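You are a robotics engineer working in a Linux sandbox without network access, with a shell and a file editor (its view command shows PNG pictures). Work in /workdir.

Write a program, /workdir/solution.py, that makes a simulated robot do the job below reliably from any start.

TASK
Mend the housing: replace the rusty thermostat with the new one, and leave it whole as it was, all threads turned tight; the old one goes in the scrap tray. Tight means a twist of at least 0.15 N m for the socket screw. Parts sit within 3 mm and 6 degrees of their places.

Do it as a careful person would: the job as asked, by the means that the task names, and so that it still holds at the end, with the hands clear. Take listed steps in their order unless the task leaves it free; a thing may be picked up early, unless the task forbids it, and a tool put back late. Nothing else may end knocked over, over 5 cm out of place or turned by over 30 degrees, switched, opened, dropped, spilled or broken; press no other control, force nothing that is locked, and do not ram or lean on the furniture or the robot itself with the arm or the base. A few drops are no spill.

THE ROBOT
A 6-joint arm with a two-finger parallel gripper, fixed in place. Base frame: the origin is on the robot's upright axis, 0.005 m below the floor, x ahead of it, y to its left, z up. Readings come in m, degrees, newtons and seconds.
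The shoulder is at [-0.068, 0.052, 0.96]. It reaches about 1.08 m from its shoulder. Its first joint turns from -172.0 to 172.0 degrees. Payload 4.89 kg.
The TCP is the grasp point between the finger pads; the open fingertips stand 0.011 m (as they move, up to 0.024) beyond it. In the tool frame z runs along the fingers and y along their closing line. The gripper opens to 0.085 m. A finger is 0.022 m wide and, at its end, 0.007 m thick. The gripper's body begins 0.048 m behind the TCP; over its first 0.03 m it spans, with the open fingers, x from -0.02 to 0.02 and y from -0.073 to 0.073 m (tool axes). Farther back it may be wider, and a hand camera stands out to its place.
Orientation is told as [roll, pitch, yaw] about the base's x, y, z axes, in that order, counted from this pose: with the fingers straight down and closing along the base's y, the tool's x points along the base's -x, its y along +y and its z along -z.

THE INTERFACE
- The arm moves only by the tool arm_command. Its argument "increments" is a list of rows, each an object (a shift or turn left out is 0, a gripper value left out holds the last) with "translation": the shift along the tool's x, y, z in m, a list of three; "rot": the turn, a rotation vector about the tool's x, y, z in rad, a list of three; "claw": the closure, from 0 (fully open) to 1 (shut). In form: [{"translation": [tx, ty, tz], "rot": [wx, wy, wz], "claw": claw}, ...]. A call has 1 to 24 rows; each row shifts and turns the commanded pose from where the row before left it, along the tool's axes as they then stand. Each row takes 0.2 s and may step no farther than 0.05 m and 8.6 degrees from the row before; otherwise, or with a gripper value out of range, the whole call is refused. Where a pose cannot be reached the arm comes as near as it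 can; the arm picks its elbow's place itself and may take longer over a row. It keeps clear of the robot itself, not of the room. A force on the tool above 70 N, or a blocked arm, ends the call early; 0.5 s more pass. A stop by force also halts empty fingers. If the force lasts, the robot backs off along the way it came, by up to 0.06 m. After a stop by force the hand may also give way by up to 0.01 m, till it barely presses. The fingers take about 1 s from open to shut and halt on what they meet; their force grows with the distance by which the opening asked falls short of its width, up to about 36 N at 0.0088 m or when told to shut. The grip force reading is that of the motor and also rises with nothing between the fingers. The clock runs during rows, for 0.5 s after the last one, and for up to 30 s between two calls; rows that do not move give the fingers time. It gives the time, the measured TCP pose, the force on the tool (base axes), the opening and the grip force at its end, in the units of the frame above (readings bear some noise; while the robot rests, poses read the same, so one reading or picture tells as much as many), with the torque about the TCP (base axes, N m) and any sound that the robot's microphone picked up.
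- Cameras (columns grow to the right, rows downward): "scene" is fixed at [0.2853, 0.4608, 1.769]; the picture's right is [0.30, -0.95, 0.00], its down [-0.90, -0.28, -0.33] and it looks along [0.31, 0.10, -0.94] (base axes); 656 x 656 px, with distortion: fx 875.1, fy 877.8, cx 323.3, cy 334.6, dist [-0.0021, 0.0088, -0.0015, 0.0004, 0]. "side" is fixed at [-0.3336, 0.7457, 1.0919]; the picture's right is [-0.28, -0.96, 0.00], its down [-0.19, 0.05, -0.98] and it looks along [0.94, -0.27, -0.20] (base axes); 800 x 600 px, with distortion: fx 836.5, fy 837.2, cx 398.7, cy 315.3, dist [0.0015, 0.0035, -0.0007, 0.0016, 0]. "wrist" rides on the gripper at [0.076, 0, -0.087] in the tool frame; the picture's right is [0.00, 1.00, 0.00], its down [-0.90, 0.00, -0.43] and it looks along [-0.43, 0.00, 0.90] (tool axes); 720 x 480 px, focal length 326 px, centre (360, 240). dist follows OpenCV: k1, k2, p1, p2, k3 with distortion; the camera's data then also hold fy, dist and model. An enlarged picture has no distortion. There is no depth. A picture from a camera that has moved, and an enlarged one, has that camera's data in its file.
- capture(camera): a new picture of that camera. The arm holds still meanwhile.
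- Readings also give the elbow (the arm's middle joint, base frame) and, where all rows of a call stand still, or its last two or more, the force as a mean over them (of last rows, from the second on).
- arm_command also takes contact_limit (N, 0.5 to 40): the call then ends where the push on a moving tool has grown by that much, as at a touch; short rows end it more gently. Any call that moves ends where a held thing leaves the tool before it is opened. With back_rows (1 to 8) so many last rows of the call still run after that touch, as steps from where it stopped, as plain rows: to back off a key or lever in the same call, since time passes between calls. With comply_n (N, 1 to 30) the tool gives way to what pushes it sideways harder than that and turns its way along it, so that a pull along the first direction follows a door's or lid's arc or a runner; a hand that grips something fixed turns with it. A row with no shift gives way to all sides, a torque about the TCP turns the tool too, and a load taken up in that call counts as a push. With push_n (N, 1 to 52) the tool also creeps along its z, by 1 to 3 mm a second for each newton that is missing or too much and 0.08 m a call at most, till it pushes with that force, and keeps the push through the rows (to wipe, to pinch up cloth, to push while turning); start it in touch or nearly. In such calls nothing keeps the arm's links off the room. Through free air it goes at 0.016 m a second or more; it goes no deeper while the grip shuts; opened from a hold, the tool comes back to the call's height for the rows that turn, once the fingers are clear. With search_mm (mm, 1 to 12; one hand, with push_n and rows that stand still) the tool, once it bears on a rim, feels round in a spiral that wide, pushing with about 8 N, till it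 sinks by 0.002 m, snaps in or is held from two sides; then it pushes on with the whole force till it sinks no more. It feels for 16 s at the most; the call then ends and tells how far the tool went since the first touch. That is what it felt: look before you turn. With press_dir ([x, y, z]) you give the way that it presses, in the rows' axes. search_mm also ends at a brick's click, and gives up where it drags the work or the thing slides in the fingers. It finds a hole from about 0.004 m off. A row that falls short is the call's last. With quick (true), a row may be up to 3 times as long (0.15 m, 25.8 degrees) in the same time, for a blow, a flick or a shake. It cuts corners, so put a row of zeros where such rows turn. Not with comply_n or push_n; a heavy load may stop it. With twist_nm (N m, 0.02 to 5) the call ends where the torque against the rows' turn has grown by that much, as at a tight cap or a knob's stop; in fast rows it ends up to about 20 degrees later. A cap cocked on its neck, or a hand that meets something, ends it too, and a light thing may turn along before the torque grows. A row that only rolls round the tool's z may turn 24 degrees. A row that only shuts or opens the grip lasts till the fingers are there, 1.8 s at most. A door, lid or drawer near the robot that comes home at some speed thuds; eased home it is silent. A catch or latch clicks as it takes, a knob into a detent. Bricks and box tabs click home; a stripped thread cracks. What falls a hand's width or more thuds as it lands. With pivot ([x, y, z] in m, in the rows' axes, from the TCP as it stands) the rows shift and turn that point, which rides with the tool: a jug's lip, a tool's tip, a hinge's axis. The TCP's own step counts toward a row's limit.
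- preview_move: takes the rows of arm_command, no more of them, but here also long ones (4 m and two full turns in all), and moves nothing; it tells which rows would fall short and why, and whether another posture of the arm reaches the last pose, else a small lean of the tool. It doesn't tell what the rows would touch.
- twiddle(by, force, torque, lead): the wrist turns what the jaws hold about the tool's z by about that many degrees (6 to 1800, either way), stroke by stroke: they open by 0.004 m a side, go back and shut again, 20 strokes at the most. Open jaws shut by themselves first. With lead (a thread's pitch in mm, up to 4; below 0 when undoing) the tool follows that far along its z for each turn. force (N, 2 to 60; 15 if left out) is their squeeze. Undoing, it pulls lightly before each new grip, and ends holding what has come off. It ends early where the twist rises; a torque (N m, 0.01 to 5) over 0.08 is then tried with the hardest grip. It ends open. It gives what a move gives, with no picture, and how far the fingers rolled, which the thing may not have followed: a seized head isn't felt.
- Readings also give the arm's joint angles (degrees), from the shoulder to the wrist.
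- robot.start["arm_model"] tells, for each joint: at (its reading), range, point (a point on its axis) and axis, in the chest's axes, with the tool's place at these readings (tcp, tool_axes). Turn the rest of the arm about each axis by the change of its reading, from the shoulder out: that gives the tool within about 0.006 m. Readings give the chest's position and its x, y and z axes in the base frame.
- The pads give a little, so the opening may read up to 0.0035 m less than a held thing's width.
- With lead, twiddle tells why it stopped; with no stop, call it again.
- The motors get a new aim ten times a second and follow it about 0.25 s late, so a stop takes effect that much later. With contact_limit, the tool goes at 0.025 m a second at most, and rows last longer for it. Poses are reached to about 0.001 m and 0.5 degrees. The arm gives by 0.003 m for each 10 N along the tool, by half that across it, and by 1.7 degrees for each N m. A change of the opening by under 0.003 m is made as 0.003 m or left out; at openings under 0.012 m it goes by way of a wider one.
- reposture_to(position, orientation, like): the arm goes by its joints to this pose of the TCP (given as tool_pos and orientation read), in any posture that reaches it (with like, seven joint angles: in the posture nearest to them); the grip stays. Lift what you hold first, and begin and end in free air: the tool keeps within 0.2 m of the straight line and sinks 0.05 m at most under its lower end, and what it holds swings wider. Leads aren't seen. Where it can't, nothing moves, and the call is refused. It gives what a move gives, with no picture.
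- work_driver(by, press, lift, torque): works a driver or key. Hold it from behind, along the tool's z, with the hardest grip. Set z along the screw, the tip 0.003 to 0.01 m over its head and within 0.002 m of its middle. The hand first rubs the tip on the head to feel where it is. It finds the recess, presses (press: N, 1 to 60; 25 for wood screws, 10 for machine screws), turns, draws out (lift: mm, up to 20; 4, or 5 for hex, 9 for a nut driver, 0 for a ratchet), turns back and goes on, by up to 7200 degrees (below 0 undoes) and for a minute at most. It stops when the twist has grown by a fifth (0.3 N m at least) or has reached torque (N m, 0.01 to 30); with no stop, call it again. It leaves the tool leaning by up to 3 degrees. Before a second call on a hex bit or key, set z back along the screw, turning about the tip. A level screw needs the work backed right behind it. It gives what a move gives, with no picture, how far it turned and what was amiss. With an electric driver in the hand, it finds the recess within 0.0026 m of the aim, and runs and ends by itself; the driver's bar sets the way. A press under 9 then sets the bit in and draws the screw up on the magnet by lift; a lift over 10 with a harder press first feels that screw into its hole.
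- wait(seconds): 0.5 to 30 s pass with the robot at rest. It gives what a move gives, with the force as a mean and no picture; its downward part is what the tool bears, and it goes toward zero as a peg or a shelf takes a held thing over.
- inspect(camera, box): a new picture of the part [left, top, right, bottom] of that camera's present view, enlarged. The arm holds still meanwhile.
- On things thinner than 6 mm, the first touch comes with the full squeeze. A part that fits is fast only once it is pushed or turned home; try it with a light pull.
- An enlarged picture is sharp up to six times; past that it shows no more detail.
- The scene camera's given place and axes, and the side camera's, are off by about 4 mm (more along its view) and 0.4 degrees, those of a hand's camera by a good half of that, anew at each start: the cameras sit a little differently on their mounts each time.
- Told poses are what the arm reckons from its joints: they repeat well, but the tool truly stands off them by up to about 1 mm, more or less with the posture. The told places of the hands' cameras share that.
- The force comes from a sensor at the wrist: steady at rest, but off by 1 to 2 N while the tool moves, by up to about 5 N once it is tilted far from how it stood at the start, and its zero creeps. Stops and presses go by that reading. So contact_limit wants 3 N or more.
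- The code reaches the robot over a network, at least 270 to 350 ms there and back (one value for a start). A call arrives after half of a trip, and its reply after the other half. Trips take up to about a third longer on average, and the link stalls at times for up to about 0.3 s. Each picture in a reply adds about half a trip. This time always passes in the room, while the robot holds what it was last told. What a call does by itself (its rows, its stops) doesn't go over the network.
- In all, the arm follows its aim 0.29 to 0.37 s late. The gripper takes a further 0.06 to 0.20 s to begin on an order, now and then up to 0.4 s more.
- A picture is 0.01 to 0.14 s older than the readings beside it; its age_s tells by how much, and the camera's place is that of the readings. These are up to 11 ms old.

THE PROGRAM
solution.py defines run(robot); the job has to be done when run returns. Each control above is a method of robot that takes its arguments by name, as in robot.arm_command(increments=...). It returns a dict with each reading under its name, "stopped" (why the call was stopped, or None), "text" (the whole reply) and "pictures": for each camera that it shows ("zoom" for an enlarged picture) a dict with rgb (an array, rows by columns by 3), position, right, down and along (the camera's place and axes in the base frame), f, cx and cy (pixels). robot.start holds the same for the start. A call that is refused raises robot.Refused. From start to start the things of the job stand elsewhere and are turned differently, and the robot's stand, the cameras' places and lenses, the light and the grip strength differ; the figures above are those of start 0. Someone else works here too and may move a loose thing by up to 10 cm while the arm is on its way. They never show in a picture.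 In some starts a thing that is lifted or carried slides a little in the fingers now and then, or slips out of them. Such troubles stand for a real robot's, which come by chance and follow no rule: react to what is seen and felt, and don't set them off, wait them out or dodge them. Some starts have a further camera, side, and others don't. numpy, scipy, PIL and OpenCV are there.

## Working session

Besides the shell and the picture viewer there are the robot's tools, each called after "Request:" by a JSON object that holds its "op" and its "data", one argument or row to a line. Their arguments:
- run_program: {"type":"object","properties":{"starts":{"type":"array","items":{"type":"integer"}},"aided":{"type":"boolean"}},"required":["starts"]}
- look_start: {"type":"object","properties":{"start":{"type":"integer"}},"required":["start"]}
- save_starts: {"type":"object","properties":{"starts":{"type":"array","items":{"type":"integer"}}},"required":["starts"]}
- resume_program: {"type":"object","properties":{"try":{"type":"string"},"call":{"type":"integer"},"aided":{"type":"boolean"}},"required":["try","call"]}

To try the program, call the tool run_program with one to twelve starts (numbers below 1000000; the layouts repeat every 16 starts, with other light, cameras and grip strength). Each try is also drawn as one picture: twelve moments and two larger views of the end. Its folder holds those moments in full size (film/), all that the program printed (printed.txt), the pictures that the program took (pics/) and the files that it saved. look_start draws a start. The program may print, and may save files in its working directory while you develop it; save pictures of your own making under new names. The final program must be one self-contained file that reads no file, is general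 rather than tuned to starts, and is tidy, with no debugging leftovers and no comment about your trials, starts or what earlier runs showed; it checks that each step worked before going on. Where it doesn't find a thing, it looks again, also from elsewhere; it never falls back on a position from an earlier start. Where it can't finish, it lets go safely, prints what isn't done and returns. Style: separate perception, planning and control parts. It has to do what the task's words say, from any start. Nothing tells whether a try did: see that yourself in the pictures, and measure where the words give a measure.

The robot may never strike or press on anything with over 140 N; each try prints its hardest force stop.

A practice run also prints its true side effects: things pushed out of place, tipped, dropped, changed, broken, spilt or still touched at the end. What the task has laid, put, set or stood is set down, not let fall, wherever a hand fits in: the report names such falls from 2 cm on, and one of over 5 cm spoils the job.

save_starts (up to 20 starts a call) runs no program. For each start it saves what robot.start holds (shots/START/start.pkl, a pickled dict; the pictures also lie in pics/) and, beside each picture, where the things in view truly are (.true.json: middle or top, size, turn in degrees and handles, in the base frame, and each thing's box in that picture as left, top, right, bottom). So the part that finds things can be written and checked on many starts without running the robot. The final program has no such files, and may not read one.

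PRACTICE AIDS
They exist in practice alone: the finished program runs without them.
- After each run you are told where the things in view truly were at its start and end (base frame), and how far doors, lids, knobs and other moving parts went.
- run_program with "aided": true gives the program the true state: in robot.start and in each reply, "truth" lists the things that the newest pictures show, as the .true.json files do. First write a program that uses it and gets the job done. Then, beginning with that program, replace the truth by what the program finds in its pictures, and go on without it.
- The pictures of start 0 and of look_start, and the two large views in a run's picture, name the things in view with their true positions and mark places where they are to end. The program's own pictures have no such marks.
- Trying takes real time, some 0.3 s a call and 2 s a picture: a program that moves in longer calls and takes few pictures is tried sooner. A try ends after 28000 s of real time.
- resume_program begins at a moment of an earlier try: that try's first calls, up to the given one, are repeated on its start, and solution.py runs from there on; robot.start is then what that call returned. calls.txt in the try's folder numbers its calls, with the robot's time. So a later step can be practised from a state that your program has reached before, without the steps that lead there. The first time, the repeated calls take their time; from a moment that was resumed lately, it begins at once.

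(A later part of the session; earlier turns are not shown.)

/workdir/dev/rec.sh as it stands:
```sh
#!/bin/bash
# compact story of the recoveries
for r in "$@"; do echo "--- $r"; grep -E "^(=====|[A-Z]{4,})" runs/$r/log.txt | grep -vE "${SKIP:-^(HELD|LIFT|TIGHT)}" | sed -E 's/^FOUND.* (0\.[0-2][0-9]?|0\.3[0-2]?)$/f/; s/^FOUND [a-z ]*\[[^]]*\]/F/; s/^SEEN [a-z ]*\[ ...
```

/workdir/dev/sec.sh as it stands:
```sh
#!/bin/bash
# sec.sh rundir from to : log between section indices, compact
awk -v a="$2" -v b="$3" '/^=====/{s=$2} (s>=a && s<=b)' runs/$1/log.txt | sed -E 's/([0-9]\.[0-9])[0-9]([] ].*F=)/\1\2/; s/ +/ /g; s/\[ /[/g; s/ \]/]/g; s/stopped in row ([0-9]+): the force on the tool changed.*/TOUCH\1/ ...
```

Request:
{"op": "run_program", "data": {
  "starts": [48,52,54,43,21,22],
  "aided": true
}}

```text
start 48: the program ran to its end; ended at 2227 s after 1082 calls; force stops 0; side effects: none; picture: runs/023_start48/film.png
truly, at the start (base frame, m): new thermostat middle [0.675, 0.446, 0.759], turned -41.0 degrees; water outlet middle [0.66, 0.583, 0.824], turned -52.0 degrees; socket screw middle [0.631, 0.62, 0.795], turned -52.0 degrees; socket screw middle [0.69, 0.545, 0.795], turned -52.0 degrees; rusty thermostat middle [0.66, 0.583, 0.783], turned -52.0 degrees; scrap top [0.498, 0.706, 0.734], turned -34.0 degrees; scrap tray middle [0.498, 0.706, 0.748], turned -34.0 degrees
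truly, at the end (base frame, m): new thermostat middle [0.66, 0.582, 0.783], turned -53.0 degrees; water outlet middle [0.66, 0.583, 0.824], turned 128.0 degrees; socket screw middle [0.631, 0.62, 0.795], turned -52.0 degrees; socket screw middle [0.69, 0.545, 0.795], turned -121.0 degrees; rusty thermostat middle [0.495, 0.699, 0.763], turned -35.0 degrees; scrap top [0.498, 0.706, 0.734], turned -34.0 degrees; hex key middle [0.782, 0.55, 0.743], turned -164.0 degrees; scrap tray middle [0.498, 0.706, 0.748], turned -34.0 degrees; leaflet middle [0.866, 0.741, 0.863], turned -59.0 degrees
Stopped: the hex key lies where the hand cannot get at it.  Not done: tighten the left screw; tighten the right screw; put the key back; take the hand away.

start 52: the program ran to its end; ended at 651 s after 321 calls; force stops 0; side effects: none; picture: runs/023_start52/film.png
truly, at the start (base frame, m): new thermostat middle [0.495, 0.503, 0.778], turned 59.0 degrees; water outlet middle [0.533, 0.608, 0.844], turned -46.0 degrees; socket screw middle [0.5, 0.643, 0.815], turned -46.0 degrees; socket screw middle [0.566, 0.573, 0.815], turned -46.0 degrees; rusty thermostat middle [0.533, 0.608, 0.803], turned -46.0 degrees; scrap top [0.339, 0.745, 0.754], turned -79.0 degrees
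truly, at the end (base frame, m): new thermostat middle [0.495, 0.503, 0.778], turned 59.0 degrees; water outlet middle [0.533, 0.608, 0.844], turned -46.0 degrees; socket screw middle [0.5, 0.643, 0.822], turned -25.0 degrees; socket screw middle [0.667, 0.491, 0.768], turned 137.0 degrees; rusty thermostat middle [0.533, 0.608, 0.803], turned -46.0 degrees; scrap top [0.339, 0.745, 0.754], turned -79.0 degrees; hex key middle [0.693, 0.46, 0.823], turned 44.0 degrees; scrap tray middle [0.339, 0.745, 0.767], turned -79.0 degrees; leaflet middle [0.634, 0.88, 0.883], turned -33.0 degrees
Stopped: the left screw is stuck.  Not done: take the left screw out; lift the outlet off; scrap the rusty thermostat; seat the new thermostat; put the outlet back; put the left screw in; run the left screw down; put the right screw in; run the right screw down; tighten the left screw; tighten the right screw; put the key back; take the hand away.

start 54: the program ran to its end; ended at 1573 s after 631 calls; force stops 0; side effects: none; picture: runs/023_start54/film.png
truly, at the start (base frame, m): new thermostat middle [0.449, 0.563, 0.778], turned 110.0 degrees; water outlet middle [0.424, 0.729, 0.844], turned -42.0 degrees; socket screw middle [0.388, 0.761, 0.815], turned -42.0 degrees; socket screw middle [0.46, 0.697, 0.815], turned -42.0 degrees; rusty thermostat middle [0.424, 0.729, 0.802], turned -42.0 degrees; scrap top [0.263, 0.885, 0.754], turned -57.0 degrees
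truly, at the end (base frame, m): new thermostat middle [0.424, 0.728, 0.802], turned 139.0 degrees; water outlet middle [0.424, 0.729, 0.844], turned -42.0 degrees; socket screw middle [0.388, 0.761, 0.815], turned -76.0 degrees; socket screw middle [0.46, 0.697, 0.815], turned -24.0 degrees; rusty thermostat middle [0.264, 0.877, 0.782], turned 163.0 degrees; scrap top [0.263, 0.885, 0.754], turned -57.0 degrees; hex key middle [0.597, 0.595, 0.823], turned -42.0 degrees; scrap tray middle [0.263, 0.885, 0.767], turned -57.0 degrees; leaflet middle [0.584, 0.987, 0.882], turned -59.0 degrees
Done.

start 43: the program ran to its end; ended at 3268 s after 1636 calls; force stops 0; side effects: th key on the floor; picture: runs/023_start43/film.png
truly, at the start (base frame, m): new thermostat middle [0.345, 0.57, 0.76], turned 178.0 degrees; water outlet middle [0.397, 0.708, 0.825], turned -44.0 degrees; socket screw middle [0.363, 0.742, 0.796], turned -44.0 degrees; socket screw middle [0.432, 0.675, 0.796], turned -44.0 degrees; rusty thermostat middle [0.397, 0.708, 0.784], turned -44.0 degrees; scrap top [0.182, 0.867, 0.735], turned -43.0 degrees; hex key middle [0.565, 0.566, 0.804], turned -44.0 degrees; scrap tray middle [0.182, 0.867, 0.749], turned -43.0 degrees
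truly, at the end (base frame, m): new thermostat middle [0.397, 0.709, 0.784], turned 136.0 degrees; water outlet middle [0.398, 0.708, 0.825], turned -45.0 degrees; socket screw middle [0.363, 0.742, 0.796], turned 94.0 degrees; socket screw middle [0.432, 0.675, 0.796], turned -164.0 degrees; rusty thermostat middle [0.202, 0.847, 0.764], turned -15.0 degrees; scrap top [0.182, 0.867, 0.735], turned -43.0 degrees; scrap tray middle [0.182, 0.867, 0.749], turned -43.0 degrees; leaflet middle [0.53, 0.981, 0.864], turned -46.0 degrees
Stopped: the hex key lies where the hand cannot get at it.  Not done: tighten the left screw; tighten the right screw; put the key back; take the hand away.

start 21: the program ran to its end; ended at 361 s after 175 calls; force stops 0; side effects: none; picture: runs/023_start21/film.png
truly, at the start (base frame, m): new thermostat middle [0.553, 0.583, 0.775], turned -50.0 degrees; water outlet middle [0.62, 0.647, 0.841], turned -47.0 degrees; socket screw middle [0.587, 0.682, 0.812], turned -47.0 degrees; socket screw middle [0.652, 0.612, 0.812], turned -47.0 degrees; rusty thermostat middle [0.62, 0.647, 0.799], turned -47.0 degrees; scrap top [0.535, 0.791, 0.751], turned -38.0 degrees
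truly, at the end (base frame, m): new thermostat middle [0.553, 0.583, 0.775], turned -50.0 degrees; water outlet middle [0.62, 0.647, 0.841], turned -47.0 degrees; socket screw middle [0.587, 0.682, 0.812], turned -47.0 degrees; socket screw middle [0.643, 0.597, 0.769], turned -16.0 degrees; rusty thermostat middle [0.62, 0.647, 0.799], turned -47.0 degrees; scrap top [0.535, 0.791, 0.751], turned -38.0 degrees; hex key middle [0.781, 0.494, 0.82], turned 43.0 degrees; scrap tray middle [0.535, 0.791, 0.764], turned -38.0 degrees; leaflet middle [0.864, 0.797, 0.879], turned -60.0 degrees
Stopped: the right screw lies where the hand cannot get at it.  Not done: take the right screw out; take the left screw out; lift the outlet off; scrap the rusty thermostat; seat the new thermostat; put the outlet back; put the left screw in; run the left screw down; put the right screw in; run the right screw down; tighten the left screw; tighten the right screw; put the key back; take the hand away.

start 22: the program ran to its end; ended at 4552 s after 2247 calls; force stops 0; side effects: th key on the floor; picture: runs/023_start22/film.png
truly, at the start (base frame, m): new thermostat middle [0.449, 0.563, 0.773], turned 110.0 degrees; water outlet middle [0.424, 0.729, 0.839], turned -42.0 degrees; socket screw middle [0.388, 0.761, 0.81], turned -42.0 degrees; socket screw middle [0.46, 0.697, 0.81], turned -42.0 degrees; rusty thermostat middle [0.424, 0.729, 0.797], turned -42.0 degrees; scrap top [0.262, 0.885, 0.749], turned -57.0 degrees
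truly, at the end (base frame, m): new thermostat middle [0.424, 0.728, 0.797], turned 139.0 degrees; water outlet middle [0.424, 0.729, 0.839], turned -42.0 degrees; socket screw middle [0.388, 0.761, 0.81], turned -78.0 degrees; socket screw middle [0.46, 0.697, 0.81], turned 143.0 degrees; rusty thermostat middle [0.261, 0.877, 0.777], turned 164.0 degrees; scrap top [0.262, 0.885, 0.749], turned -57.0 degrees; scrap tray middle [0.262, 0.885, 0.762], turned -57.0 degrees; leaflet middle [0.584, 0.988, 0.877], turned -59.0 degrees
Stopped: the hex key lies where the hand cannot get at it.  Not done: put the key back; take the hand away.
```

```bash
cd /workdir; dev/rec.sh 023_start48 023_start52 023_start54 023_start43 023_start21 023_start22
```

```text
--- 023_start48
#0|#1|S 1.0|#2|FUMBLE route right [136 -4 46]|TROUBLE fumbled|F [115 -10 5] 81 0.51|PINCH 0.013 81 hand 15 -53 4 0|F [115 -10 5] 81 0.5|PINCH 0.013 81 hand 15 -53 7 0|F [116 -10 5] 81 0.5|PINCH 0.029 81 hand 3 36 1 0|F [120 -21 5] 81 0.51|PINCH 0.013 81 hand 15 122 2 0|L True 3.8|F [250 -143 5] 81 0.51|PINCH 0.013 45 hand 36 163 176 0|L True 0.6|F [248 -148 14 ] 0 0.79|S 0.63|L True 0.9|#3|L True -0.4|#4|S 0.78|L True 0.3|#5|S 0.67|FUMBLE lower rusty [-197 -58 27]|TROUBLE fumbled|F [-193 -58 32] 0 0.84|#6|S 0.72|L True -0.1|S 0.72|#7|S 0.79|FUMBLE route outlet [0 -0 102]|TROUBLE fumbled|f|F [-47 112 27] 108 0.45|PINCH 0.034 81 hand 31 80 47 0|L True 11.4|L True 11.8|L True 11.3|L True 12.2|L True 11.4|L True 11.4|TROUBLE the outlet did not go down to its place|L True 11.5|L True 12.1|L True 12.0|L True 11.7|L True 11.5|L True 11.6|S 0.81|L True 0.2|S 0.81|#8|S 0.48|L True 0.2|#9|#10|S 0.48|FUMBLE route right [109 -61 12]|TROUBLE fumbled|F [130 -58 14 ] 0 0.83|S 0.86|L True 0.2|#11|#12|S 1.0|FUMBLE route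 key [7 -68 67]|TROUBLE fumbled|F [-27 -82 12] 81 0.74|PINCH 0.0798 45 hand 38 158 13 0|L True 25.1|EASED -1.3|F [361 21 9 ] 90 0.76|PINCH 0.0798 54 hand 36 38 19 0|L True 22.0|EASED 21.2|L True 24.7|EASED -1.8|F [100 75 12 ] 80 0.71|TROUBLE the key lies where the hand cannot get at it|F [100 75 12] 80 0.7|TROUBLE the key lies where the hand cannot get at it|F [100 75 12] 80 0.73|TROUBLE the key lies where the hand cannot get at it|F [100 75 12] 80 0.71|TROUBLE the key lies where the hand cannot get at it|
--- 023_start52
#0|#1|S 1.0|#2|FUMBLE lift right [47 -0 73]|TROUBLE fumbled|F [47 -0 71] 1 0.53|S 0.43|L True 0.2|#3|FUMBLE lift left [-47 0 76]|TROUBLE fumbled|F [-48 0 72] 1 0.59|S 0.5|TROUBLE the left is stuck|F [-48 0 72] 1 0.56|S 0.46|TROUBLE the left is stuck|F [-47 0 72] 1 0.55|S 0.45|TROUBLE the left is stuck|F [-48 0 72] 1 0.56|S 0.5|TROUBLE the left is stuck|
--- 023_start54
#0|#1|S 1.0|#2|FUMBLE lift right [47 -0 76]|TROUBLE fumbled|F [47 0 72] 1 0.58|S 0.42|L True 0.6|#3|FUMBLE lower left [146 14 18]|TROUBLE fumbled|F [146 15 17] 3 0.56|S 0.54|L True 0.1|#4|S 0.81|L True -0.1|#5|S 0.67|FUMBLE route rusty [-138 -59 51]|TROUBLE fumbled|F [-1 2 53] 14 0.35|F [-222 -98 25] 71 0.75|PINCH 0.055 45 hand 26 21 88 0|L True -0.7|F [-1 2 53] 13 0.34|F [-228 -159 28 ] 0 0.9|S 0.81|L True 1.9|#6|S 0.79|L True -0.0|S 0.8|#7|S 0.81|L True 0.1|S 0.81|#8|S 0.49|L True 0.1|#9|#10|S 0.57|L True 0.8|#11|#12|S 0.22|FUMBLE lift key [218 15 39]|TROUBLE fumbled|F [188 42 -44] 3 0.34|F [217 13 72] 2 0.76|S 1.0|#13|#14|L True -0.1|#15|
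--- 023_start43
#0|#1|S 1.0|#2|FUMBLE lower right [176 14 18]|TROUBLE fumbled|F [176 16 17] 5 0.54|PINCH 0.013 9 hand 12 9 40 0|L True -1.9|F [199 -140 13] 0 0.83|S 0.89|L True 0.8|#3|FUMBLE lower left [146 14 18]|TROUBLE fumbled|F [146 14 17] 10 0.59|PINCH 0.013 0 hand 10 37 60 0|L True -1.0|F [198 -137 13] 0 0.81|S 0.89|L True 12.6|EASED 0.1|#4|S 0.81|FUMBLE lower outlet [-69 -139 11]|TROUBLE fumbled|S 0.82|L True -0.6|#5|S 0.64|FUMBLE route rusty [-259 -41 44 ]|TROUBLE fumbled|F [-1 2 53 ] 13 0.36|F [-236 -36 31] 0 0.83|#6|S 0.75|L True 6.1|EASED -0.5|S 0.66|#7|S 0.78|L True 0.6|S 0.8|#8|S 0.46|L True -0.2|#9|#10|S 0.52|FUMBLE lift right [176 14 13 ]|TROUBLE fumbled|f|f|F [177 16 16] 2 0.58|PINCH 0.013 9 hand 10 7 42 0|L True -1.3|F [169 -140 13] 0 0.82|S 0.87|L True 2.0|EASED 1.7|#11|#12|S 0.83|TROUBLE a part slipped out of the fingers|F [199 56 -43] 13 0.36|F [201 -2 51] 165 0.35|F [178 -17 49] 176 0.34|F [189 -1 52 ] 164 0.38|f|f|f|f|f|f|F [198 56 -42] 14 0.37|F [190 -0 52] 163 0.37|PINCH 0.0798 153 hand 11 90 3 0|F [195 46 -45] 6 0.36|F [198 -24 45] 168 0.37|f|f|f|f|f|F [-279 -86 12] 87 0.34|F [-232 -28 62] 129 0.33|F [198 55 -42] 13 0.38|F [203 -4 50] 167 0.36|TROUBLE the key lies where the hand cannot get at it|F [192 52 -45] 9 0.33|F [198 -20 46] 173 0.43|TROUBLE the key lies where the hand cannot get at it|F [190 51 -46 ] 7 0.34|F [199 -22 45 ] 170 0.35|F [182 -23 45] 168 0.34|f|f|f|f|f|f|F [199 58 -41] 16 0.35|F [200 -1 49] 163 0.38|TROUBLE the key lies where the hand cannot get at it|F [189 52 -43] 11 0.36|F [193 -19 43] 169 0.33|f|f|f|F [186 47 -49] 2 0.39|f|f|f|F [199 55 -42] 12 0.39|F [190 -0 52 ] 162 0.37|TROUBLE the key lies where the hand cannot get at it|
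--- 023_start21
#0|#1|S 1.0|#2|FUMBLE lift right [48 0 76 ]|TROUBLE fumbled|F [52 -16 21] 180 0.65|TROUBLE the right lies where the hand cannot get at it|F [52 -16 21] 180 0.62|TROUBLE the right lies where the hand cannot get at it|F [52 -16 21] 179 0.62|TROUBLE the right lies where the hand cannot get at it|F [52 -16 21] 180 0.64|TROUBLE the right lies where the hand cannot get at it|
--- 023_start22
#0|#1|S 1.0|#2|FUMBLE route right [75 -34 32 ]|TROUBLE fumbled|F [18 -76 5] 81 0.54|PINCH 0.013 81 hand 15 163 4 0|L True 0.5|F [-240 -163 5] 81 0.53|PINCH 0.013 45 hand 36 34 194 0|L True 1.0|F [-250 -161 13] 0 0.83|S 0.67|L True 0.9|#3|L True 0.1|#4|S 0.81|FUMBLE route outlet [-0 -139 22 ]|TROUBLE fumbled|S 0.84|L True -0.6|#5|S 0.64|FUMBLE lift rusty [-0 0 63 ]|TROUBLE fumbled|f|f|F [0 0 56] 0 0.46|S 0.74|L True -0.2|#6|S 0.76|FUMBLE lower new [0 -0 51]|TROUBLE fumbled|f|F [-0 0 54] 7 0.45|S 0.63|L True 5.1|EASED -0.6|S 0.77|#7|S 0.04|S 0.83|FUMBLE route outlet [-4 -128 21 ]|TROUBLE fumbled|S 0.83|L True -0.6|S 0.82|#8|S 0.48|L True 0.7|#9|#10|S 0.54|FUMBLE route right [67 -20 83 ]|TROUBLE fumbled|F [80 -33 21] 0 0.83|S 0.7|L True 0.0|#11|#12|S 1.0|#13|#14|FUMBLE route key [183 -56 30]|TROUBLE fumbled|F [184 55 -34] 14 0.37|F [189 -2 54] 165 0.39|F [207 -6 49] 165 0.37|f|f|f|f|f|f|F [179 52 -35] 10 0.43|TROUBLE the key lies where the hand cannot get at it|F [194 55 -39 ] 16 0.36|F [190 -2 53] 165 0.37|F [198 30 -43] 19 0.4|f|f|f|f|F [-195 34 58] 150 0.35|f|F [190 43 -45] 2 0.42|S 0.2|f|F [204 -10 50] 171 0.39|F [170 44 -45 ] 2 0.4|f|f|f|f|f|f|F [194 44 -44] 1 0.4|F [188 -1 53] 162 0.38|S 0.0|F [195 55 -39 ] 16 0.39|F [191 -2 54] 165 0.39|F [170 43 -46] 2 0.4|f|f|f|f|f|F [-138 -20 53] 146 0.33|F [194 44 -44] 1 0.35|F [188 -0 53] 162 0.37|S 0.0|F [193 49 -43] 7 0.37|F [204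 -10 50] 171 0.42|F [170 44 -46] 2 0.38|f|f|f|f|f|F [-137 -20 53] 146 0.33|F [190 56 -35] 19 0.38|TROUBLE the key lies where the hand cannot get at it|F [195 56 -38] 17 0.36|F [192 -3 54] 165 0.37|F [164 -7 14] 91 0.36|f|f|f|F [141 -22 3 ] 86 0.33|f|F [-136 -19 52] 144 0.34|F [189 56 -30] 14 0.41|F [189 -1 52] 163 0.39|PINCH 0.0798 0 hand 14 90 16 0|F [182 55 -34] 15 0.37|F [190 -3 54] 165 0.39|F [197 29 -43] 20 0.4|f|f|F [140 -7 11] 100 0.34|f|f|f|F [176 55 -30] 13 0.4|TROUBLE the key lies where the hand cannot get at it|F [185 54 -32] 13 0.41|F [206 -10 51] 170 0.37|F [196 -6 -43] 11 0.45|TROUBLE the key lies where the hand cannot get at it|
```

```bash
cd /workdir && dev/sec.sh 023_start43 12 12 | cut -c1-200 | sed -n 8,32p; echo; dev/sec.sh 023_start22 14 14 | cut -c1-200 | head -14; echo; dev/sec.sh 023_start48 12 12 | grep -vE "preview|capture|inspect" | awk '/^PINCH/{p++} p==1' | cut -c1-200 | head -34
```

```text
678 capture {'camera': 'wrist'} 
679 preview_move {'increments': 6} 
680 t=1514.6 arm [9] p=[150.0 -40.55 230.3] y=89.9 tl=0.1 F=[-3.03 0.53 0.] T=[-0.1 -0.42 0.02] w=84.7 g=0.1 
681 capture {'camera': 'wrist'} 
682 t=1516.8 arm [3] p=[219.0 15.23 175.1] y=89.8 tl=0.3 F=[-2.81 1.59 0.7] T=[-0.23 -0.41 0.02] w=39.9 g=0.1 
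683 t=1517.9 arm [1] p=[218.8 15.24 159.4] y=89.8 tl=0.3 F=[-2.68 0.88 0.5] T=[-0.15 -0.38 0.04] w=39.9 g=0.0 
684 inspect {'camera': 'wrist', 'box': [311, 150, 410, 368]} 
SEEN hex key [-1.47 -2.59 -1.28] -0.1 0.83
685 t=1522.7 arm [17, 4.0] p=[218.5 15.31 125.6] y=89.8 tl=0.3 F=[-2.89 0.96 0.9] T=[-0.16 -0.41 0.05] w=39.9 g=0.2 
686 t=1524.8 arm [3] p=[218.7 15.17 124.7] y=90.3 tl=0.3 F=[-2.74 1.34 -0.13] T=[-0.21 -0.39 0.04] w=17.9 g=36.9 
 * hex key [218.98 12.62 73.4] yaw 90 tilt 3 [16.4 129.4]
687 t=1527.5 arm [9, 10] p=[218.5 15.52 152.3] y=90.3 tl=0.3 F=[-3.11 0.18 -0.2] T=[-0.04 -0.43 0.01] w=17.9 g=37.0 
 * hex key [218.98 12.62 100.4] yaw 90 tilt 3 [43.4 157.4]
688 t=1533.3 arm [24] p=[-38.4 -26.66 222.6] y=90.3 tl=0.3 F=[-2.33 0.24 0.] T=[-0.03 -0.32 0.04] w=17.9 g=37.2 
 * hex key [-38.25 -30.13 137.4] yaw 90 tilt 19 [72.4 202.4]
689 t=1534.6 arm [2] p=[-47.5 -0.24 223.] y=90.3 tl=0.3 F=[-2.39 0.88 -0.3] T=[-0.12 -0.34 0.02] w=17.9 g=37.3 
 * hex key [-47.11 -3.85 137.4] yaw 90 tilt 19 [72.4 202.4]
690 inspect {'camera': 'wrist', 'box': [290, 164, 434, 451]} 
HELD hex key [28.86 -0.26 -28.67] [-0.01 -9. 0.05] 0.58
691 t=1537.3 arm [2] p=[-48.0 -8.3 222.1] y=89.9 tl=8.9 F=[-2.38 2.01 -1.3] T=[-0.29 -0.31 0.06] w=17.9 g=36.4 
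 * hex key [-47.38 -25.06 138.4] yaw 90 tilt 11 [77.4 200.4]
692 inspect {'camera': 'wrist', 'box': [306, 176, 415, 410]} 
HELD hex key [30.42 -0.26 -28.81] [-0.04 -14.93 0.27] 0.47
693 t=1539.6 arm [1] p=[-47.4 5.98 223.1] y=90.0 tl=14.8 F=[-2.11 1.02 -1.4] T=[-0.14 -0.27 0.1] w=17.9 g=36.9 
 * hex key [-47.31 -19.41 141.4] yaw 90 tilt 5 [83.4 200.4]

===== 14 put the key back
734 t=1755.9 arm [13] p=[182.7 -56.9 136.9] y=7.9 tl=0.6 F=[0. 0. 1.2] T=[-0.01 -0.01 0.] w=29.9 g=0.1 
 * hex key [225.88 -185.14 73.8] yaw -44 tilt 153 [7.8 139.8]
FUMBLE route hex key [183.42 -56.73 30.48]
735 t=1757.4 arm [3] p=[182.3 -57.38 176.8] y=7.9 tl=0.6 F=[-0.45 -0.4 1.] T=[0.05 -0.05 -0.01] w=29.9 g=0.1 heard=thud, thud, thud, thud
TROUBLE fumbled
736 t=1759.5 arm [3] p=[182.3 -57.23 176.7] y=7.9 tl=0.6 F=[-0.39 -0.44 0.9] T=[0.05 -0.05 -0.02] w=0.0 g=19.9 
737 t=1761.7 arm [3] p=[182.3 -57.23 176.7] y=7.9 tl=0.6 F=[-0.37 -0.45 0.91] T=[0.05 -0.05 -0.01] w=40.0 g=0.1 
738 preview_move {'increments': 13} 
739 t=1765.5 arm [11] p=[-0.3 -80.18 260.4] y=90.2 tl=0.1 F=[-0.17 -0.42 0.4] T=[0.06 -0.02 -0.01] w=85.3 g=0.1 
740 capture {'camera': 'wrist'} 
741 preview_move {'increments': 4} 
742 t=1769.2 arm [5] p=[-148.5 -40.45 229.8] y=90.1 tl=0.1 F=[0.04 -0.5 0.8] T=[0.05 0.02 0.] w=85.3 g=0.0 
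743 capture {'camera': 'wrist'} 

PINCH 0.0798 [0. 10.36 100.46] 45 hand 38 158 13 0
828 t=1825.8 arm [9] p=[-70.4 -77.46 175.51] y=158.2 tl=37.9 F=[0.05 -1.56 -0.2] T=[0.22 0.05 0.07] w=85.2 g=0.1 
829 t=1828.1 arm [6] p=[-71.1 -78.11 74.81] y=158.2 tl=37.6 F=[0.28 -1.75 0.2] T=[0.24 0.13 0.11] w=85.2 g=0.0 
830 t=1831.7 arm [13, 4.0] p=[-70.1 -78.35 37.71] y=158.2 tl=37.6 F=[0.91 -1.6 0.7] T=[0.21 0.23 0.1] w=85.2 g=0.2 
 * hex key [-26.36 -81.83 12.71] yaw 80 tilt 80 [-14.29 39.71]
831 t=1834.5 arm [9, 4.0] p=[-69.8 -77.68 28.81] y=158.2 tl=37.6 F=[0.65 -1.27 -0.5] T=[0.18 0.09 0.06] w=85.2 g=0.2 
832 t=1835.8 arm [1] p=[-69.8 -77.68 28.81] y=158.2 tl=37.5 F=[0.68 -0.92 0.1] T=[0.15 0.15 0.04] w=85.2 g=0.1 
833 t=1837.7 arm [3] p=[-70.1 -77.57 30.21] y=158.2 tl=37.6 F=[0.74 -2.21 1.87] T=[0.11 0.14 0.12] w=80.4 g=30.0 
 * hex key [-25.74 -81.04 12.71] yaw 79 tilt 80 [-14.29 39.71]
834 t=1840.9 arm [10, 10] p=[-70.4 -77.88 59.61] y=158.2 tl=37.5 F=[1.25 -1.49 -1.8] T=[0.21 0.11 0.08] w=80.4 g=29.7 
 * hex key [-26.36 -81.83 41.71] yaw 79 tilt 80 [14.71 68.71]
HELD hex key [-2.56 -2.41 -2.12] [1.43 1.19 1.17] 0.79
837 t=1848.3 arm [24] p=[112.0 -49.76 128.61] y=56.4 tl=16.7 F=[-0.01 -1.14 -2.] T=[0.2 -0.03 -0.01] w=80.4 g=30.1 
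 * hex key [108.26 -64.18 82.71] yaw -34 tilt 30 [25.71 139.71]
838 t=1854.3 arm [24] p=[204.5 19.5 177.91] y=-10.5 tl=46.5 F=[0.3 -0.75 -0.2] T=[0.09 0.17 0.01] w=80.4 g=30.2 
 * hex key [216.05 16.47 131.71] yaw -100 tilt 2 [75.71 187.71]
 * hex key [216.84 15.85 131.71] yaw -100 tilt 2 [74.71 187.71]
HELD hex key [-1.81 -6.48 -1.53] [-1.16 0.94 0.84] 0.72
840 t=1857.1 arm [2] p=[205.0 18.85 154.11] y=-9.8 tl=43.7 F=[0.06 -1.06 0.4] T=[0.13 0.19 0.04] w=80.4 g=30.0 
 * hex key [214.65 16.3 106.71] yaw -99 tilt 2 [50.71 163.71]
HELD hex key [-1.33 -18.09 -1.13] [-7.47 1.03 0.85] 0.76
842 t=1859.5 arm [1] p=[204.6 18.58 156.01] y=-9.9 tl=37.4 F=[1.31 -1.41 -0.7] T=[0.17 0.21 0.03] w=80.4 g=30.0 
 * hex key [208.86 17.03 107.71] yaw -99 tilt 7 [51.71 164.71]
 * hex key [208.86 17.03 108.71] yaw -99 tilt 7 [51.71 164.71]
HELD hex key [-1.27 -11.57 -1.5] [-3.58 1.01 0.9] 0.77
844 t=1861.8 arm [1] p=[204.6 19.08 155.51] y=-10.0 tl=41.4 F=[-0.09 -1.58 -0.2] T=[0.18 0.11 0.07] w=80.4 g=30.3 
 * hex key [212.46 16.75 107.71] yaw -99 tilt 4 [51.71 164.71]
 * hex key [212.46 16.75 107.71] yaw -99 tilt 4 [51.71 163.71]
HELD hex key [-1.88 -5.9 -2.14] [-1.25 1.12 1.09] 0.65
846 t=1865.7 arm [17, 4.0] p=[203.9 18.44 146.61] y=-10.0 tl=41.4 F=[1.01 -1.3 1.5] T=[0.17 0.28 0.06] w=80.4 g=29.8 TOUCH9
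 * hex key [211.84 15.96 99.71] yaw -99 tilt 4 [42.71 155.71]
LOWER hex key True 25.1
847 t=1875.3 arm [4, 8, 3, [0.6614169926961296, 0.004200627757827112, 0.7500066109703623]] p=[200.0 18.96 120.21] y=-10.5 tl=41.0 F=[0.39 -1.32 5.99] T=[0.17 0.11 0.05] w=80.1 g=28.9 stopped in row 4:
 * hex key [208.25 16.24 73.71] yaw -100 tilt 3 [17.71 129.71]
```

View /workdir/runs/023_start43/film.png

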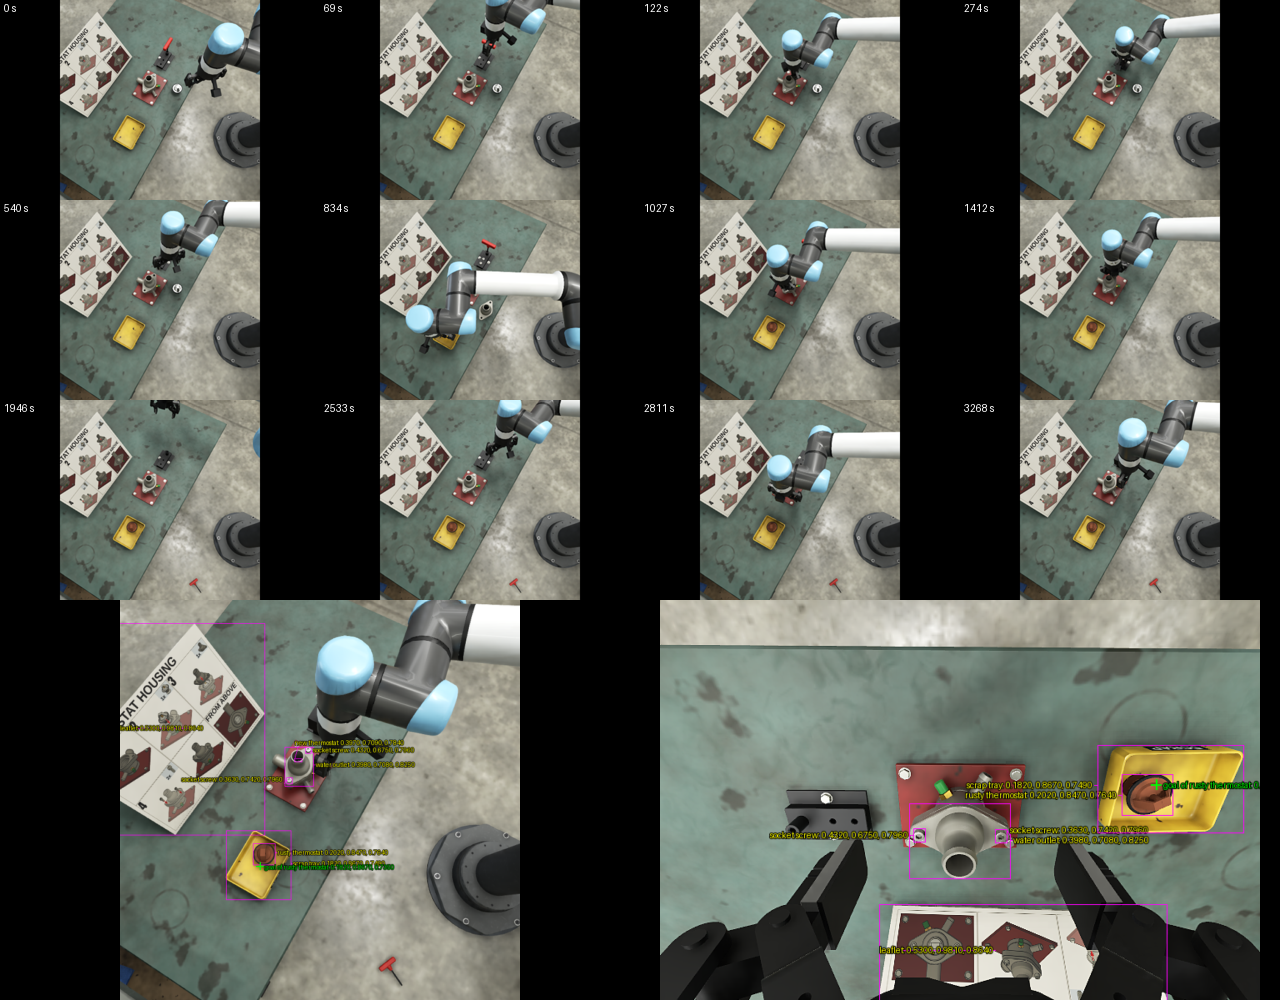

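```bash
cd /workdir && dev/sec.sh 023_start43 12 12 | cut -c1-200 | sed -n 33,50p; echo; grep -h "^HELD hex" runs/02[0-3]*/log.txt runs/017*/log.txt | python3 -c "
import sys,re,numpy as np
np.set_printoptions(precision=1,suppress=True,linewidth=150)
R=np.array([[float(x) for x in re.findall(r'-?\d+\.?\d*',l)] for l in sys.stdin])
print(len(R)); print(R[(abs(R[:,:3]).max(1)>1.5)|(abs(R[:,3:6]).max(1)>1)])"
```

```text
694 inspect {'camera': 'wrist', 'box': [306, 156, 414, 394]} 
 * hex key [-48.02 -20.11 141.4] yaw 90 tilt 5 [83.4 200.4]
HELD hex key [22.04 -0.1 -30.64] [-0.04 -17.08 0.09] 0.66
695 t=1541.9 arm [1] p=[-47.2 18.07 221.8] y=90.0 tl=16.6 F=[-2.1 1.86 -1.4] T=[-0.29 -0.26 0.11] w=17.9 g=37.2 
 * hex key [-47.9 -10.21 141.4] yaw 90 tilt 3 [84.4 198.4]
696 inspect {'camera': 'wrist', 'box': [307, 124, 415, 371]} 
 * hex key [-47.2 -10.92 141.4] yaw 90 tilt 3 [84.4 198.4]
HELD hex key [18.81 -0.5 -28.87] [-0.08 -22.28 -0.09] 0.84
697 t=1544.1 arm [24] p=[-47.2 17.4 221.6] y=90.0 tl=16.8 F=[-2.59 1.8 -1.9] T=[-0.27 -0.32 0.13] w=17.9 g=36.7 
 TEXT : [[1.0, 0.0, 0.0], [0.0, 1.0, 0.0], [0.0, 0.0, 1.0]]
 * hex key [-47.2 -10.92 141.4] yaw 90 tilt 3 [83.4 198.4]
698 t=1545.4 arm [1] p=[-33.4 22.14 221.3] y=90.0 tl=16.8 F=[-2.94 2.58 -0.8] T=[-0.37 -0.4 0.13] w=17.9 g=36.8 
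 * hex key [-33.71 -6.14 140.4] yaw 90 tilt 3 [83.4 197.4]
699 t=1546.8 arm [10] p=[40.5 31.61 218.5] y=90.0 tl=18.5 F=[-2.74 1.24 -0.9] T=[-0.23 -0.36 0.14] w=0.0 g=29.9 stopped in row 4: the held thing left the tool; the commanded pose is now the measured o
 * hex key [193.44 -220.42 61.4] yaw -20 tilt 116 [0.4 121.4]
TROUBLE a part slipped out of the fingers
700 t=1548.4 arm [3] p=[40.7 31.68 218.5] y=89.9 tl=18.4 F=[-2.15 2.49 -1.12] T=[-0.37 -0.31 0.12] w=0.0 g=29.4 heard=thud, thud, thud
701 t=1550.5 arm [3] p=[40.7 31.68 218.5] y=89.9 tl=18.4 F=[-2.14 2.48 -1.15] T=[-0.41 -0.28 0.1] w=39.9 g=0.1 

180
[[ -0.4  -2.    0.1   1.2   0.    0.    0.9]
 [ -0.6  -1.9   0.5   0.6   0.1   0.1   0.6]
 [ -0.6  -2.2   0.6   1.    0.1   0.1   0.7]
 [ -2.2  -0.4   0.2  -0.1   1.5   0.5   0.8]
 [ -2.5  -0.4   0.6  -0.1   1.5   0.5   0.8]
 [  0.3  -2.1  -0.4  -0.9  -0.    0.    0.8]
 [  0.1  -2.   -0.7  -0.5   0.1   0.    0.8]
 [  0.4  -2.3  -0.1  -0.8   0.1   0.    0.7]
 [  0.5  -2.    1.   -0.7  -0.   -0.    0.8]
 [  0.3  -2.8   0.9  -1.    0.1   0.1   0.7]
 [  0.6  -2.6   0.8  -1.   -0.1  -0.    0.8]
 [  0.8  -1.3   2.4  -0.4  -0.1  -0.    0.8]
 [  0.3  -1.4   1.9  -0.2  -0.1  -0.    0.8]
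 [  0.5   0.1   3.7   0.4   0.    0.1   0.8]
 [  0.3  -0.5   3.9  -0.2   0.    0.1   0.7]
 [ -0.7  -5.9  -0.    0.8   0.2   0.2   0.8]
 [ -0.6 -12.2   0.5  -2.1   0.2   0.1   0.8]
 [ -0.6  -8.7   0.6  -2.1   0.2   0.2   0.7]
 [ -0.8  -8.2   0.6  -1.7   0.3   0.3   0.7]
 [ -0.4   0.2   0.3   0.    2.7   0.2   0.7]
 [ -0.8   0.3   0.7   0.    2.9   0.1   0.8]
 [ -0.8   0.1   0.4  -0.    2.9   0.5   0.8]
 [  0.2   0.    0.5  -0.    2.5   0.6   0.8]
 [  0.6   0.1   0.5  -0.    2.4   0.5   0.8]
 [  1.4  -0.2  -4.8   0.    1.9  -0.1   0.8]
 [  1.7  -0.2  -4.6   0.    1.8  -0.1   0.8]
 [  1.6   0.6  -4.2  -0.    2.   -0.1   0.8]
 [  2.    0.4  -4.5  -0.    1.9  -0.    0.8]
 [ -0.5  -0.3  -8.7  -0.    3.4  -0.1   0.9]
 [ -0.2  -0.1  -8.7  -0.1   3.5   0.1   0.8]
 [  0.4  -0.1  -0.4  -0.    2.1  -0.1   0.8]
 [ -0.3   0.2  -0.4  -0.    2.2  -0.1   0.8]
 [  0.7   0.7  -0.4   0.    1.9   0.7   0.8]
 [  1.1   0.6  -0.6   0.    1.7   0.7   0.8]
 [  1.2  -0.2   0.3   0.    1.6   0.7   0.8]
 [  1.4   0.1   0.1  -0.    1.4   0.7   0.9]
 [  2.1  -0.2  -3.7  -0.   -1.    0.1   0.8]
 [  1.   -0.5  -2.5  -0.   -0.6   0.1   0.8]
 [  0.6  -0.1  -2.9  -0.1  -0.4   0.1   0.8]
 [  1.8  -0.1  -2.1   0.   -1.3   0.6   0.8]
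 [  2.3   0.3  -2.9   0.   -1.5   0.6   0.8]
 [  2.7   0.   -2.3   0.1  -1.5   0.5   0.8]
 [  4.    0.3  -1.7   0.1  -2.9   0.7   0.8]
 [  4.1   0.2  -1.7   0.1  -2.9   0.7   0.8]
 [  0.5  -0.2  -0.1   0.    2.2  -0.2   0.7]
 [  0.1  -0.1  -0.7  -0.    2.1  -0.2   0.8]
 [  0.6   0.2  -0.1  -0.    2.    0.5   0.8]
 [  0.6  -0.3   0.1  -0.    2.1   0.3   0.8]
 [  0.7   0.1   0.3  -0.    2.    0.5   0.8]
 [  0.9   0.   -0.1  -0.1   1.9   0.3   0.8]
 [ -0.7  -0.2  -4.   -0.   -0.2   0.1   0.7]
 [ -0.8  -0.4  -2.8  -0.   -0.1   0.1   0.7]
 [ -0.9  -0.5  -3.1  -0.   -0.1   0.2   0.7]
 [ -2.5  -0.4  -3.6  -0.    1.    0.5   0.8]
 [ -2.1  -0.   -3.2  -0.    0.9   0.5   0.8]
 [ -3.1   0.6  -2.7  -0.    1.7   0.7   0.9]
 [ -3.1  -0.1  -2.8  -0.    1.8   0.7   0.8]
 [  0.5  -0.1  -0.2  -0.    2.2   0.2   0.8]
 [  0.3  -0.   -0.3  -0.    2.4   0.1   0.8]
 [ -0.2  -0.2  -0.5  -0.    2.5   0.4   0.8]
 [  0.6  -0.4  -0.3  -0.    2.3   0.4   0.8]
 [  0.5  -0.1  -0.4  -0.1   2.3   0.3   0.8]
 [  0.2  -0.1  -0.4  -0.1   2.4   0.7   0.8]
 [  0.3   0.2  -0.4  -0.1   2.4   0.6   0.8]
 [ -0.5  -0.2   0.5   0.    2.5  -0.1   0.8]
 [ -0.6  -0.3  -0.3   0.    2.5  -0.2   0.8]
 [ -0.6  -0.5   0.4   0.    2.5  -0.2   0.8]
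 [ -0.5   0.4   0.4   0.    2.6   0.8   0.8]
 [  0.4  -0.1   0.1   0.    2.4   0.9   0.7]
 [  0.1  -0.2   0.1   0.    2.3   0.8   0.7]
 [  0.7  -0.1   0.   -0.    2.1   0.8   0.9]
 [  1.   -0.2   0.2  -0.    1.9   0.8   0.8]
 [  0.5  -0.4  -0.3  -0.    1.8  -0.1   0.8]
 [ -0.4   0.   -0.4  -0.    2.   -0.1   0.8]
 [ -0.5  -0.   -0.1  -0.    2.   -0.1   0.8]
 [  0.3  -0.   -0.1  -0.1   1.5   0.7   0.8]
 [  1.   -0.3  -0.1  -0.1   1.3   0.5   0.8]
 [  1.7  -0.5  -0.6  -0.1   1.    0.8   0.8]
 [  1.5  -0.5  -0.2  -0.1   1.    0.7   0.8]
 [  2.4   0.1  -0.8  -0.   -0.9   0.    0.7]
 [  1.8   0.1  -0.9  -0.1  -0.6  -0.    0.8]
 [  1.7  -0.7   0.2  -0.   -0.2   0.6   0.8]
 [ 28.9  -0.3 -28.7  -0.   -9.    0.1   0.6]
 [ 30.4  -0.3 -28.8  -0.  -14.9   0.3   0.5]
 [ 22.   -0.1 -30.6  -0.  -17.1   0.1   0.7]
 [ 18.8  -0.5 -28.9  -0.1 -22.3  -0.1   0.8]
 [ -2.6  -2.4  -2.1   1.4   1.2   1.2   0.8]
 [ -1.8  -6.5  -1.5  -1.2   0.9   0.8   0.7]
 [ -1.3 -18.1  -1.1  -7.5   1.    0.8   0.8]
 [ -1.3 -11.6  -1.5  -3.6   1.    0.9   0.8]
 [ -1.9  -5.9  -2.1  -1.2   1.1   1.1   0.7]
 [ -0.5  -4.1  -1.1  -1.7  -0.1  -0.1   0.7]
 [ -0.9 -70.9  22.6 -41.   -0.1   0.    0.3]
 [ -0.5  -0.8  -2.7   0.8   0.    0.    0.7]
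 [  0.1  -6.5  -0.2  -2.8  -0.   -0.    0.7]
 [ -0.8   1.7  -3.5   2.5  -0.1   0.    0.7]
 [ -0.6   4.3  -1.5   3.6   0.    0.1   0.8]
 [ -0.1  -3.5   0.3  -1.2   0.1   0.1   0.7]
 [  0.  -68.1  13.9 -37.1   0.1   0.1   0.1]
 [  2.8  -0.2  -0.3  -0.   -1.7   0.1   0.8]
 [  2.2   0.3  -1.   -0.1  -1.6   0.1   0.8]
 [  2.2  -0.1  -0.8  -0.1  -1.6   0.1   0.8]
 [  3.1  -0.2  -0.6  -0.1  -2.2   0.4   0.8]
 [  3.1  -0.1  -0.7  -0.1  -2.3   0.5   0.8]
 [  3.9  -0.3  -0.2  -0.1  -2.5   0.6   0.8]
 [  3.6  -0.2  -0.6  -0.1  -2.4   0.5   0.8]
 [ -0.8   0.3   0.1  -0.    1.5  -0.3   0.7]
 [ -0.2   0.2  -0.7  -0.    1.4  -0.1   0.8]
 [ -0.7   0.1  -0.1  -0.    1.4  -0.1   0.8]
 [  1.8   0.1   0.   -0.1   0.3   0.7   0.9]
 [  0.7  -0.3   0.   -0.   -1.2   0.    0.8]
 [  0.9   0.3   0.   -0.1  -1.3   0.1   0.8]
 [ -2.   -0.3  -0.5  -0.1   1.4   0.2   0.8]
 [ -2.2  -0.1  -0.3  -0.1   1.4   0.1   0.8]
 [ -6.9   0.2   1.8  -0.    3.4   0.6   0.8]
 [ -2.    0.    0.1  -0.    1.3   0.8   0.8]
 [ -1.7   0.1  -0.2  -0.    1.    0.7   0.8]
 [ -2.9  -0.2  -0.3  -0.    1.8   0.7   0.9]
 [ -2.8  -0.3   0.5  -0.    1.9   0.7   0.9]
 [ -4.4   0.3  -1.6   0.1   2.6   0.8   0.8]
 [ -1.8  -0.2   0.    0.    0.2   0.5   0.8]
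 [ -1.6  -0.2   0.2   0.    0.4   0.5   0.8]]
```

```bash
cd /workdir && ls runs/023_start43 | head -20; grep -E "^ *(69[6-9])" runs/023_start43/calls.txt | cut -c1-300; grep -h "TEXT" runs/02*/log.txt runs/01*/log.txt | cut -c1-120 | sed -E 's/[0-9.]+/N/g' | sort | uniq -c | sort -rn | head; grep -l "short" runs/*/printed.txt | head -3; grep -h "fall short" runs/02*/log.txt | head -2 | cut -c1-300
```

```text
calls.txt
film
film.png
log.txt
pics
printed.txt
solution.py
states.txt
views.pkl
696 1542.3 s inspect
697 1544.1 s arm_command
698 1545.4 s arm_command
699 1546.8 s arm_command
     51    TEXT turned: N
     38    TEXT : [[N, N, N], [N, N, N], [N, N, N]]
     14    TEXT : [[N, N, N], [-N, N, N], [N, N, N]]
      3    TEXT : [[N, N, N], [-N, N, -N], [N, N, N]]
      1    TEXT : [[N, N, N], [N, N, -N], [N, N, N]]
      1    TEXT : [[N, -N, N], [N, N, N], [N, N, N]]
232 preview_move {'increments': 14} would fall short: row 12, 13, 14 (row 12: joint 3 at its end (1 is at the shoulder); short by 0.006 m and 8.0 degrees; no clear posture reaches the last pose from here; it does with the tool turned by
240 preview_move {'increments': 7} would fall short: row 5, 6, 7 (row 5: joint 3 at its end (1 is at the shoulder); short by 0.021 m and 6.0 degrees; no clear posture reaches the last pose from here; it does with the tool turned by [21
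```

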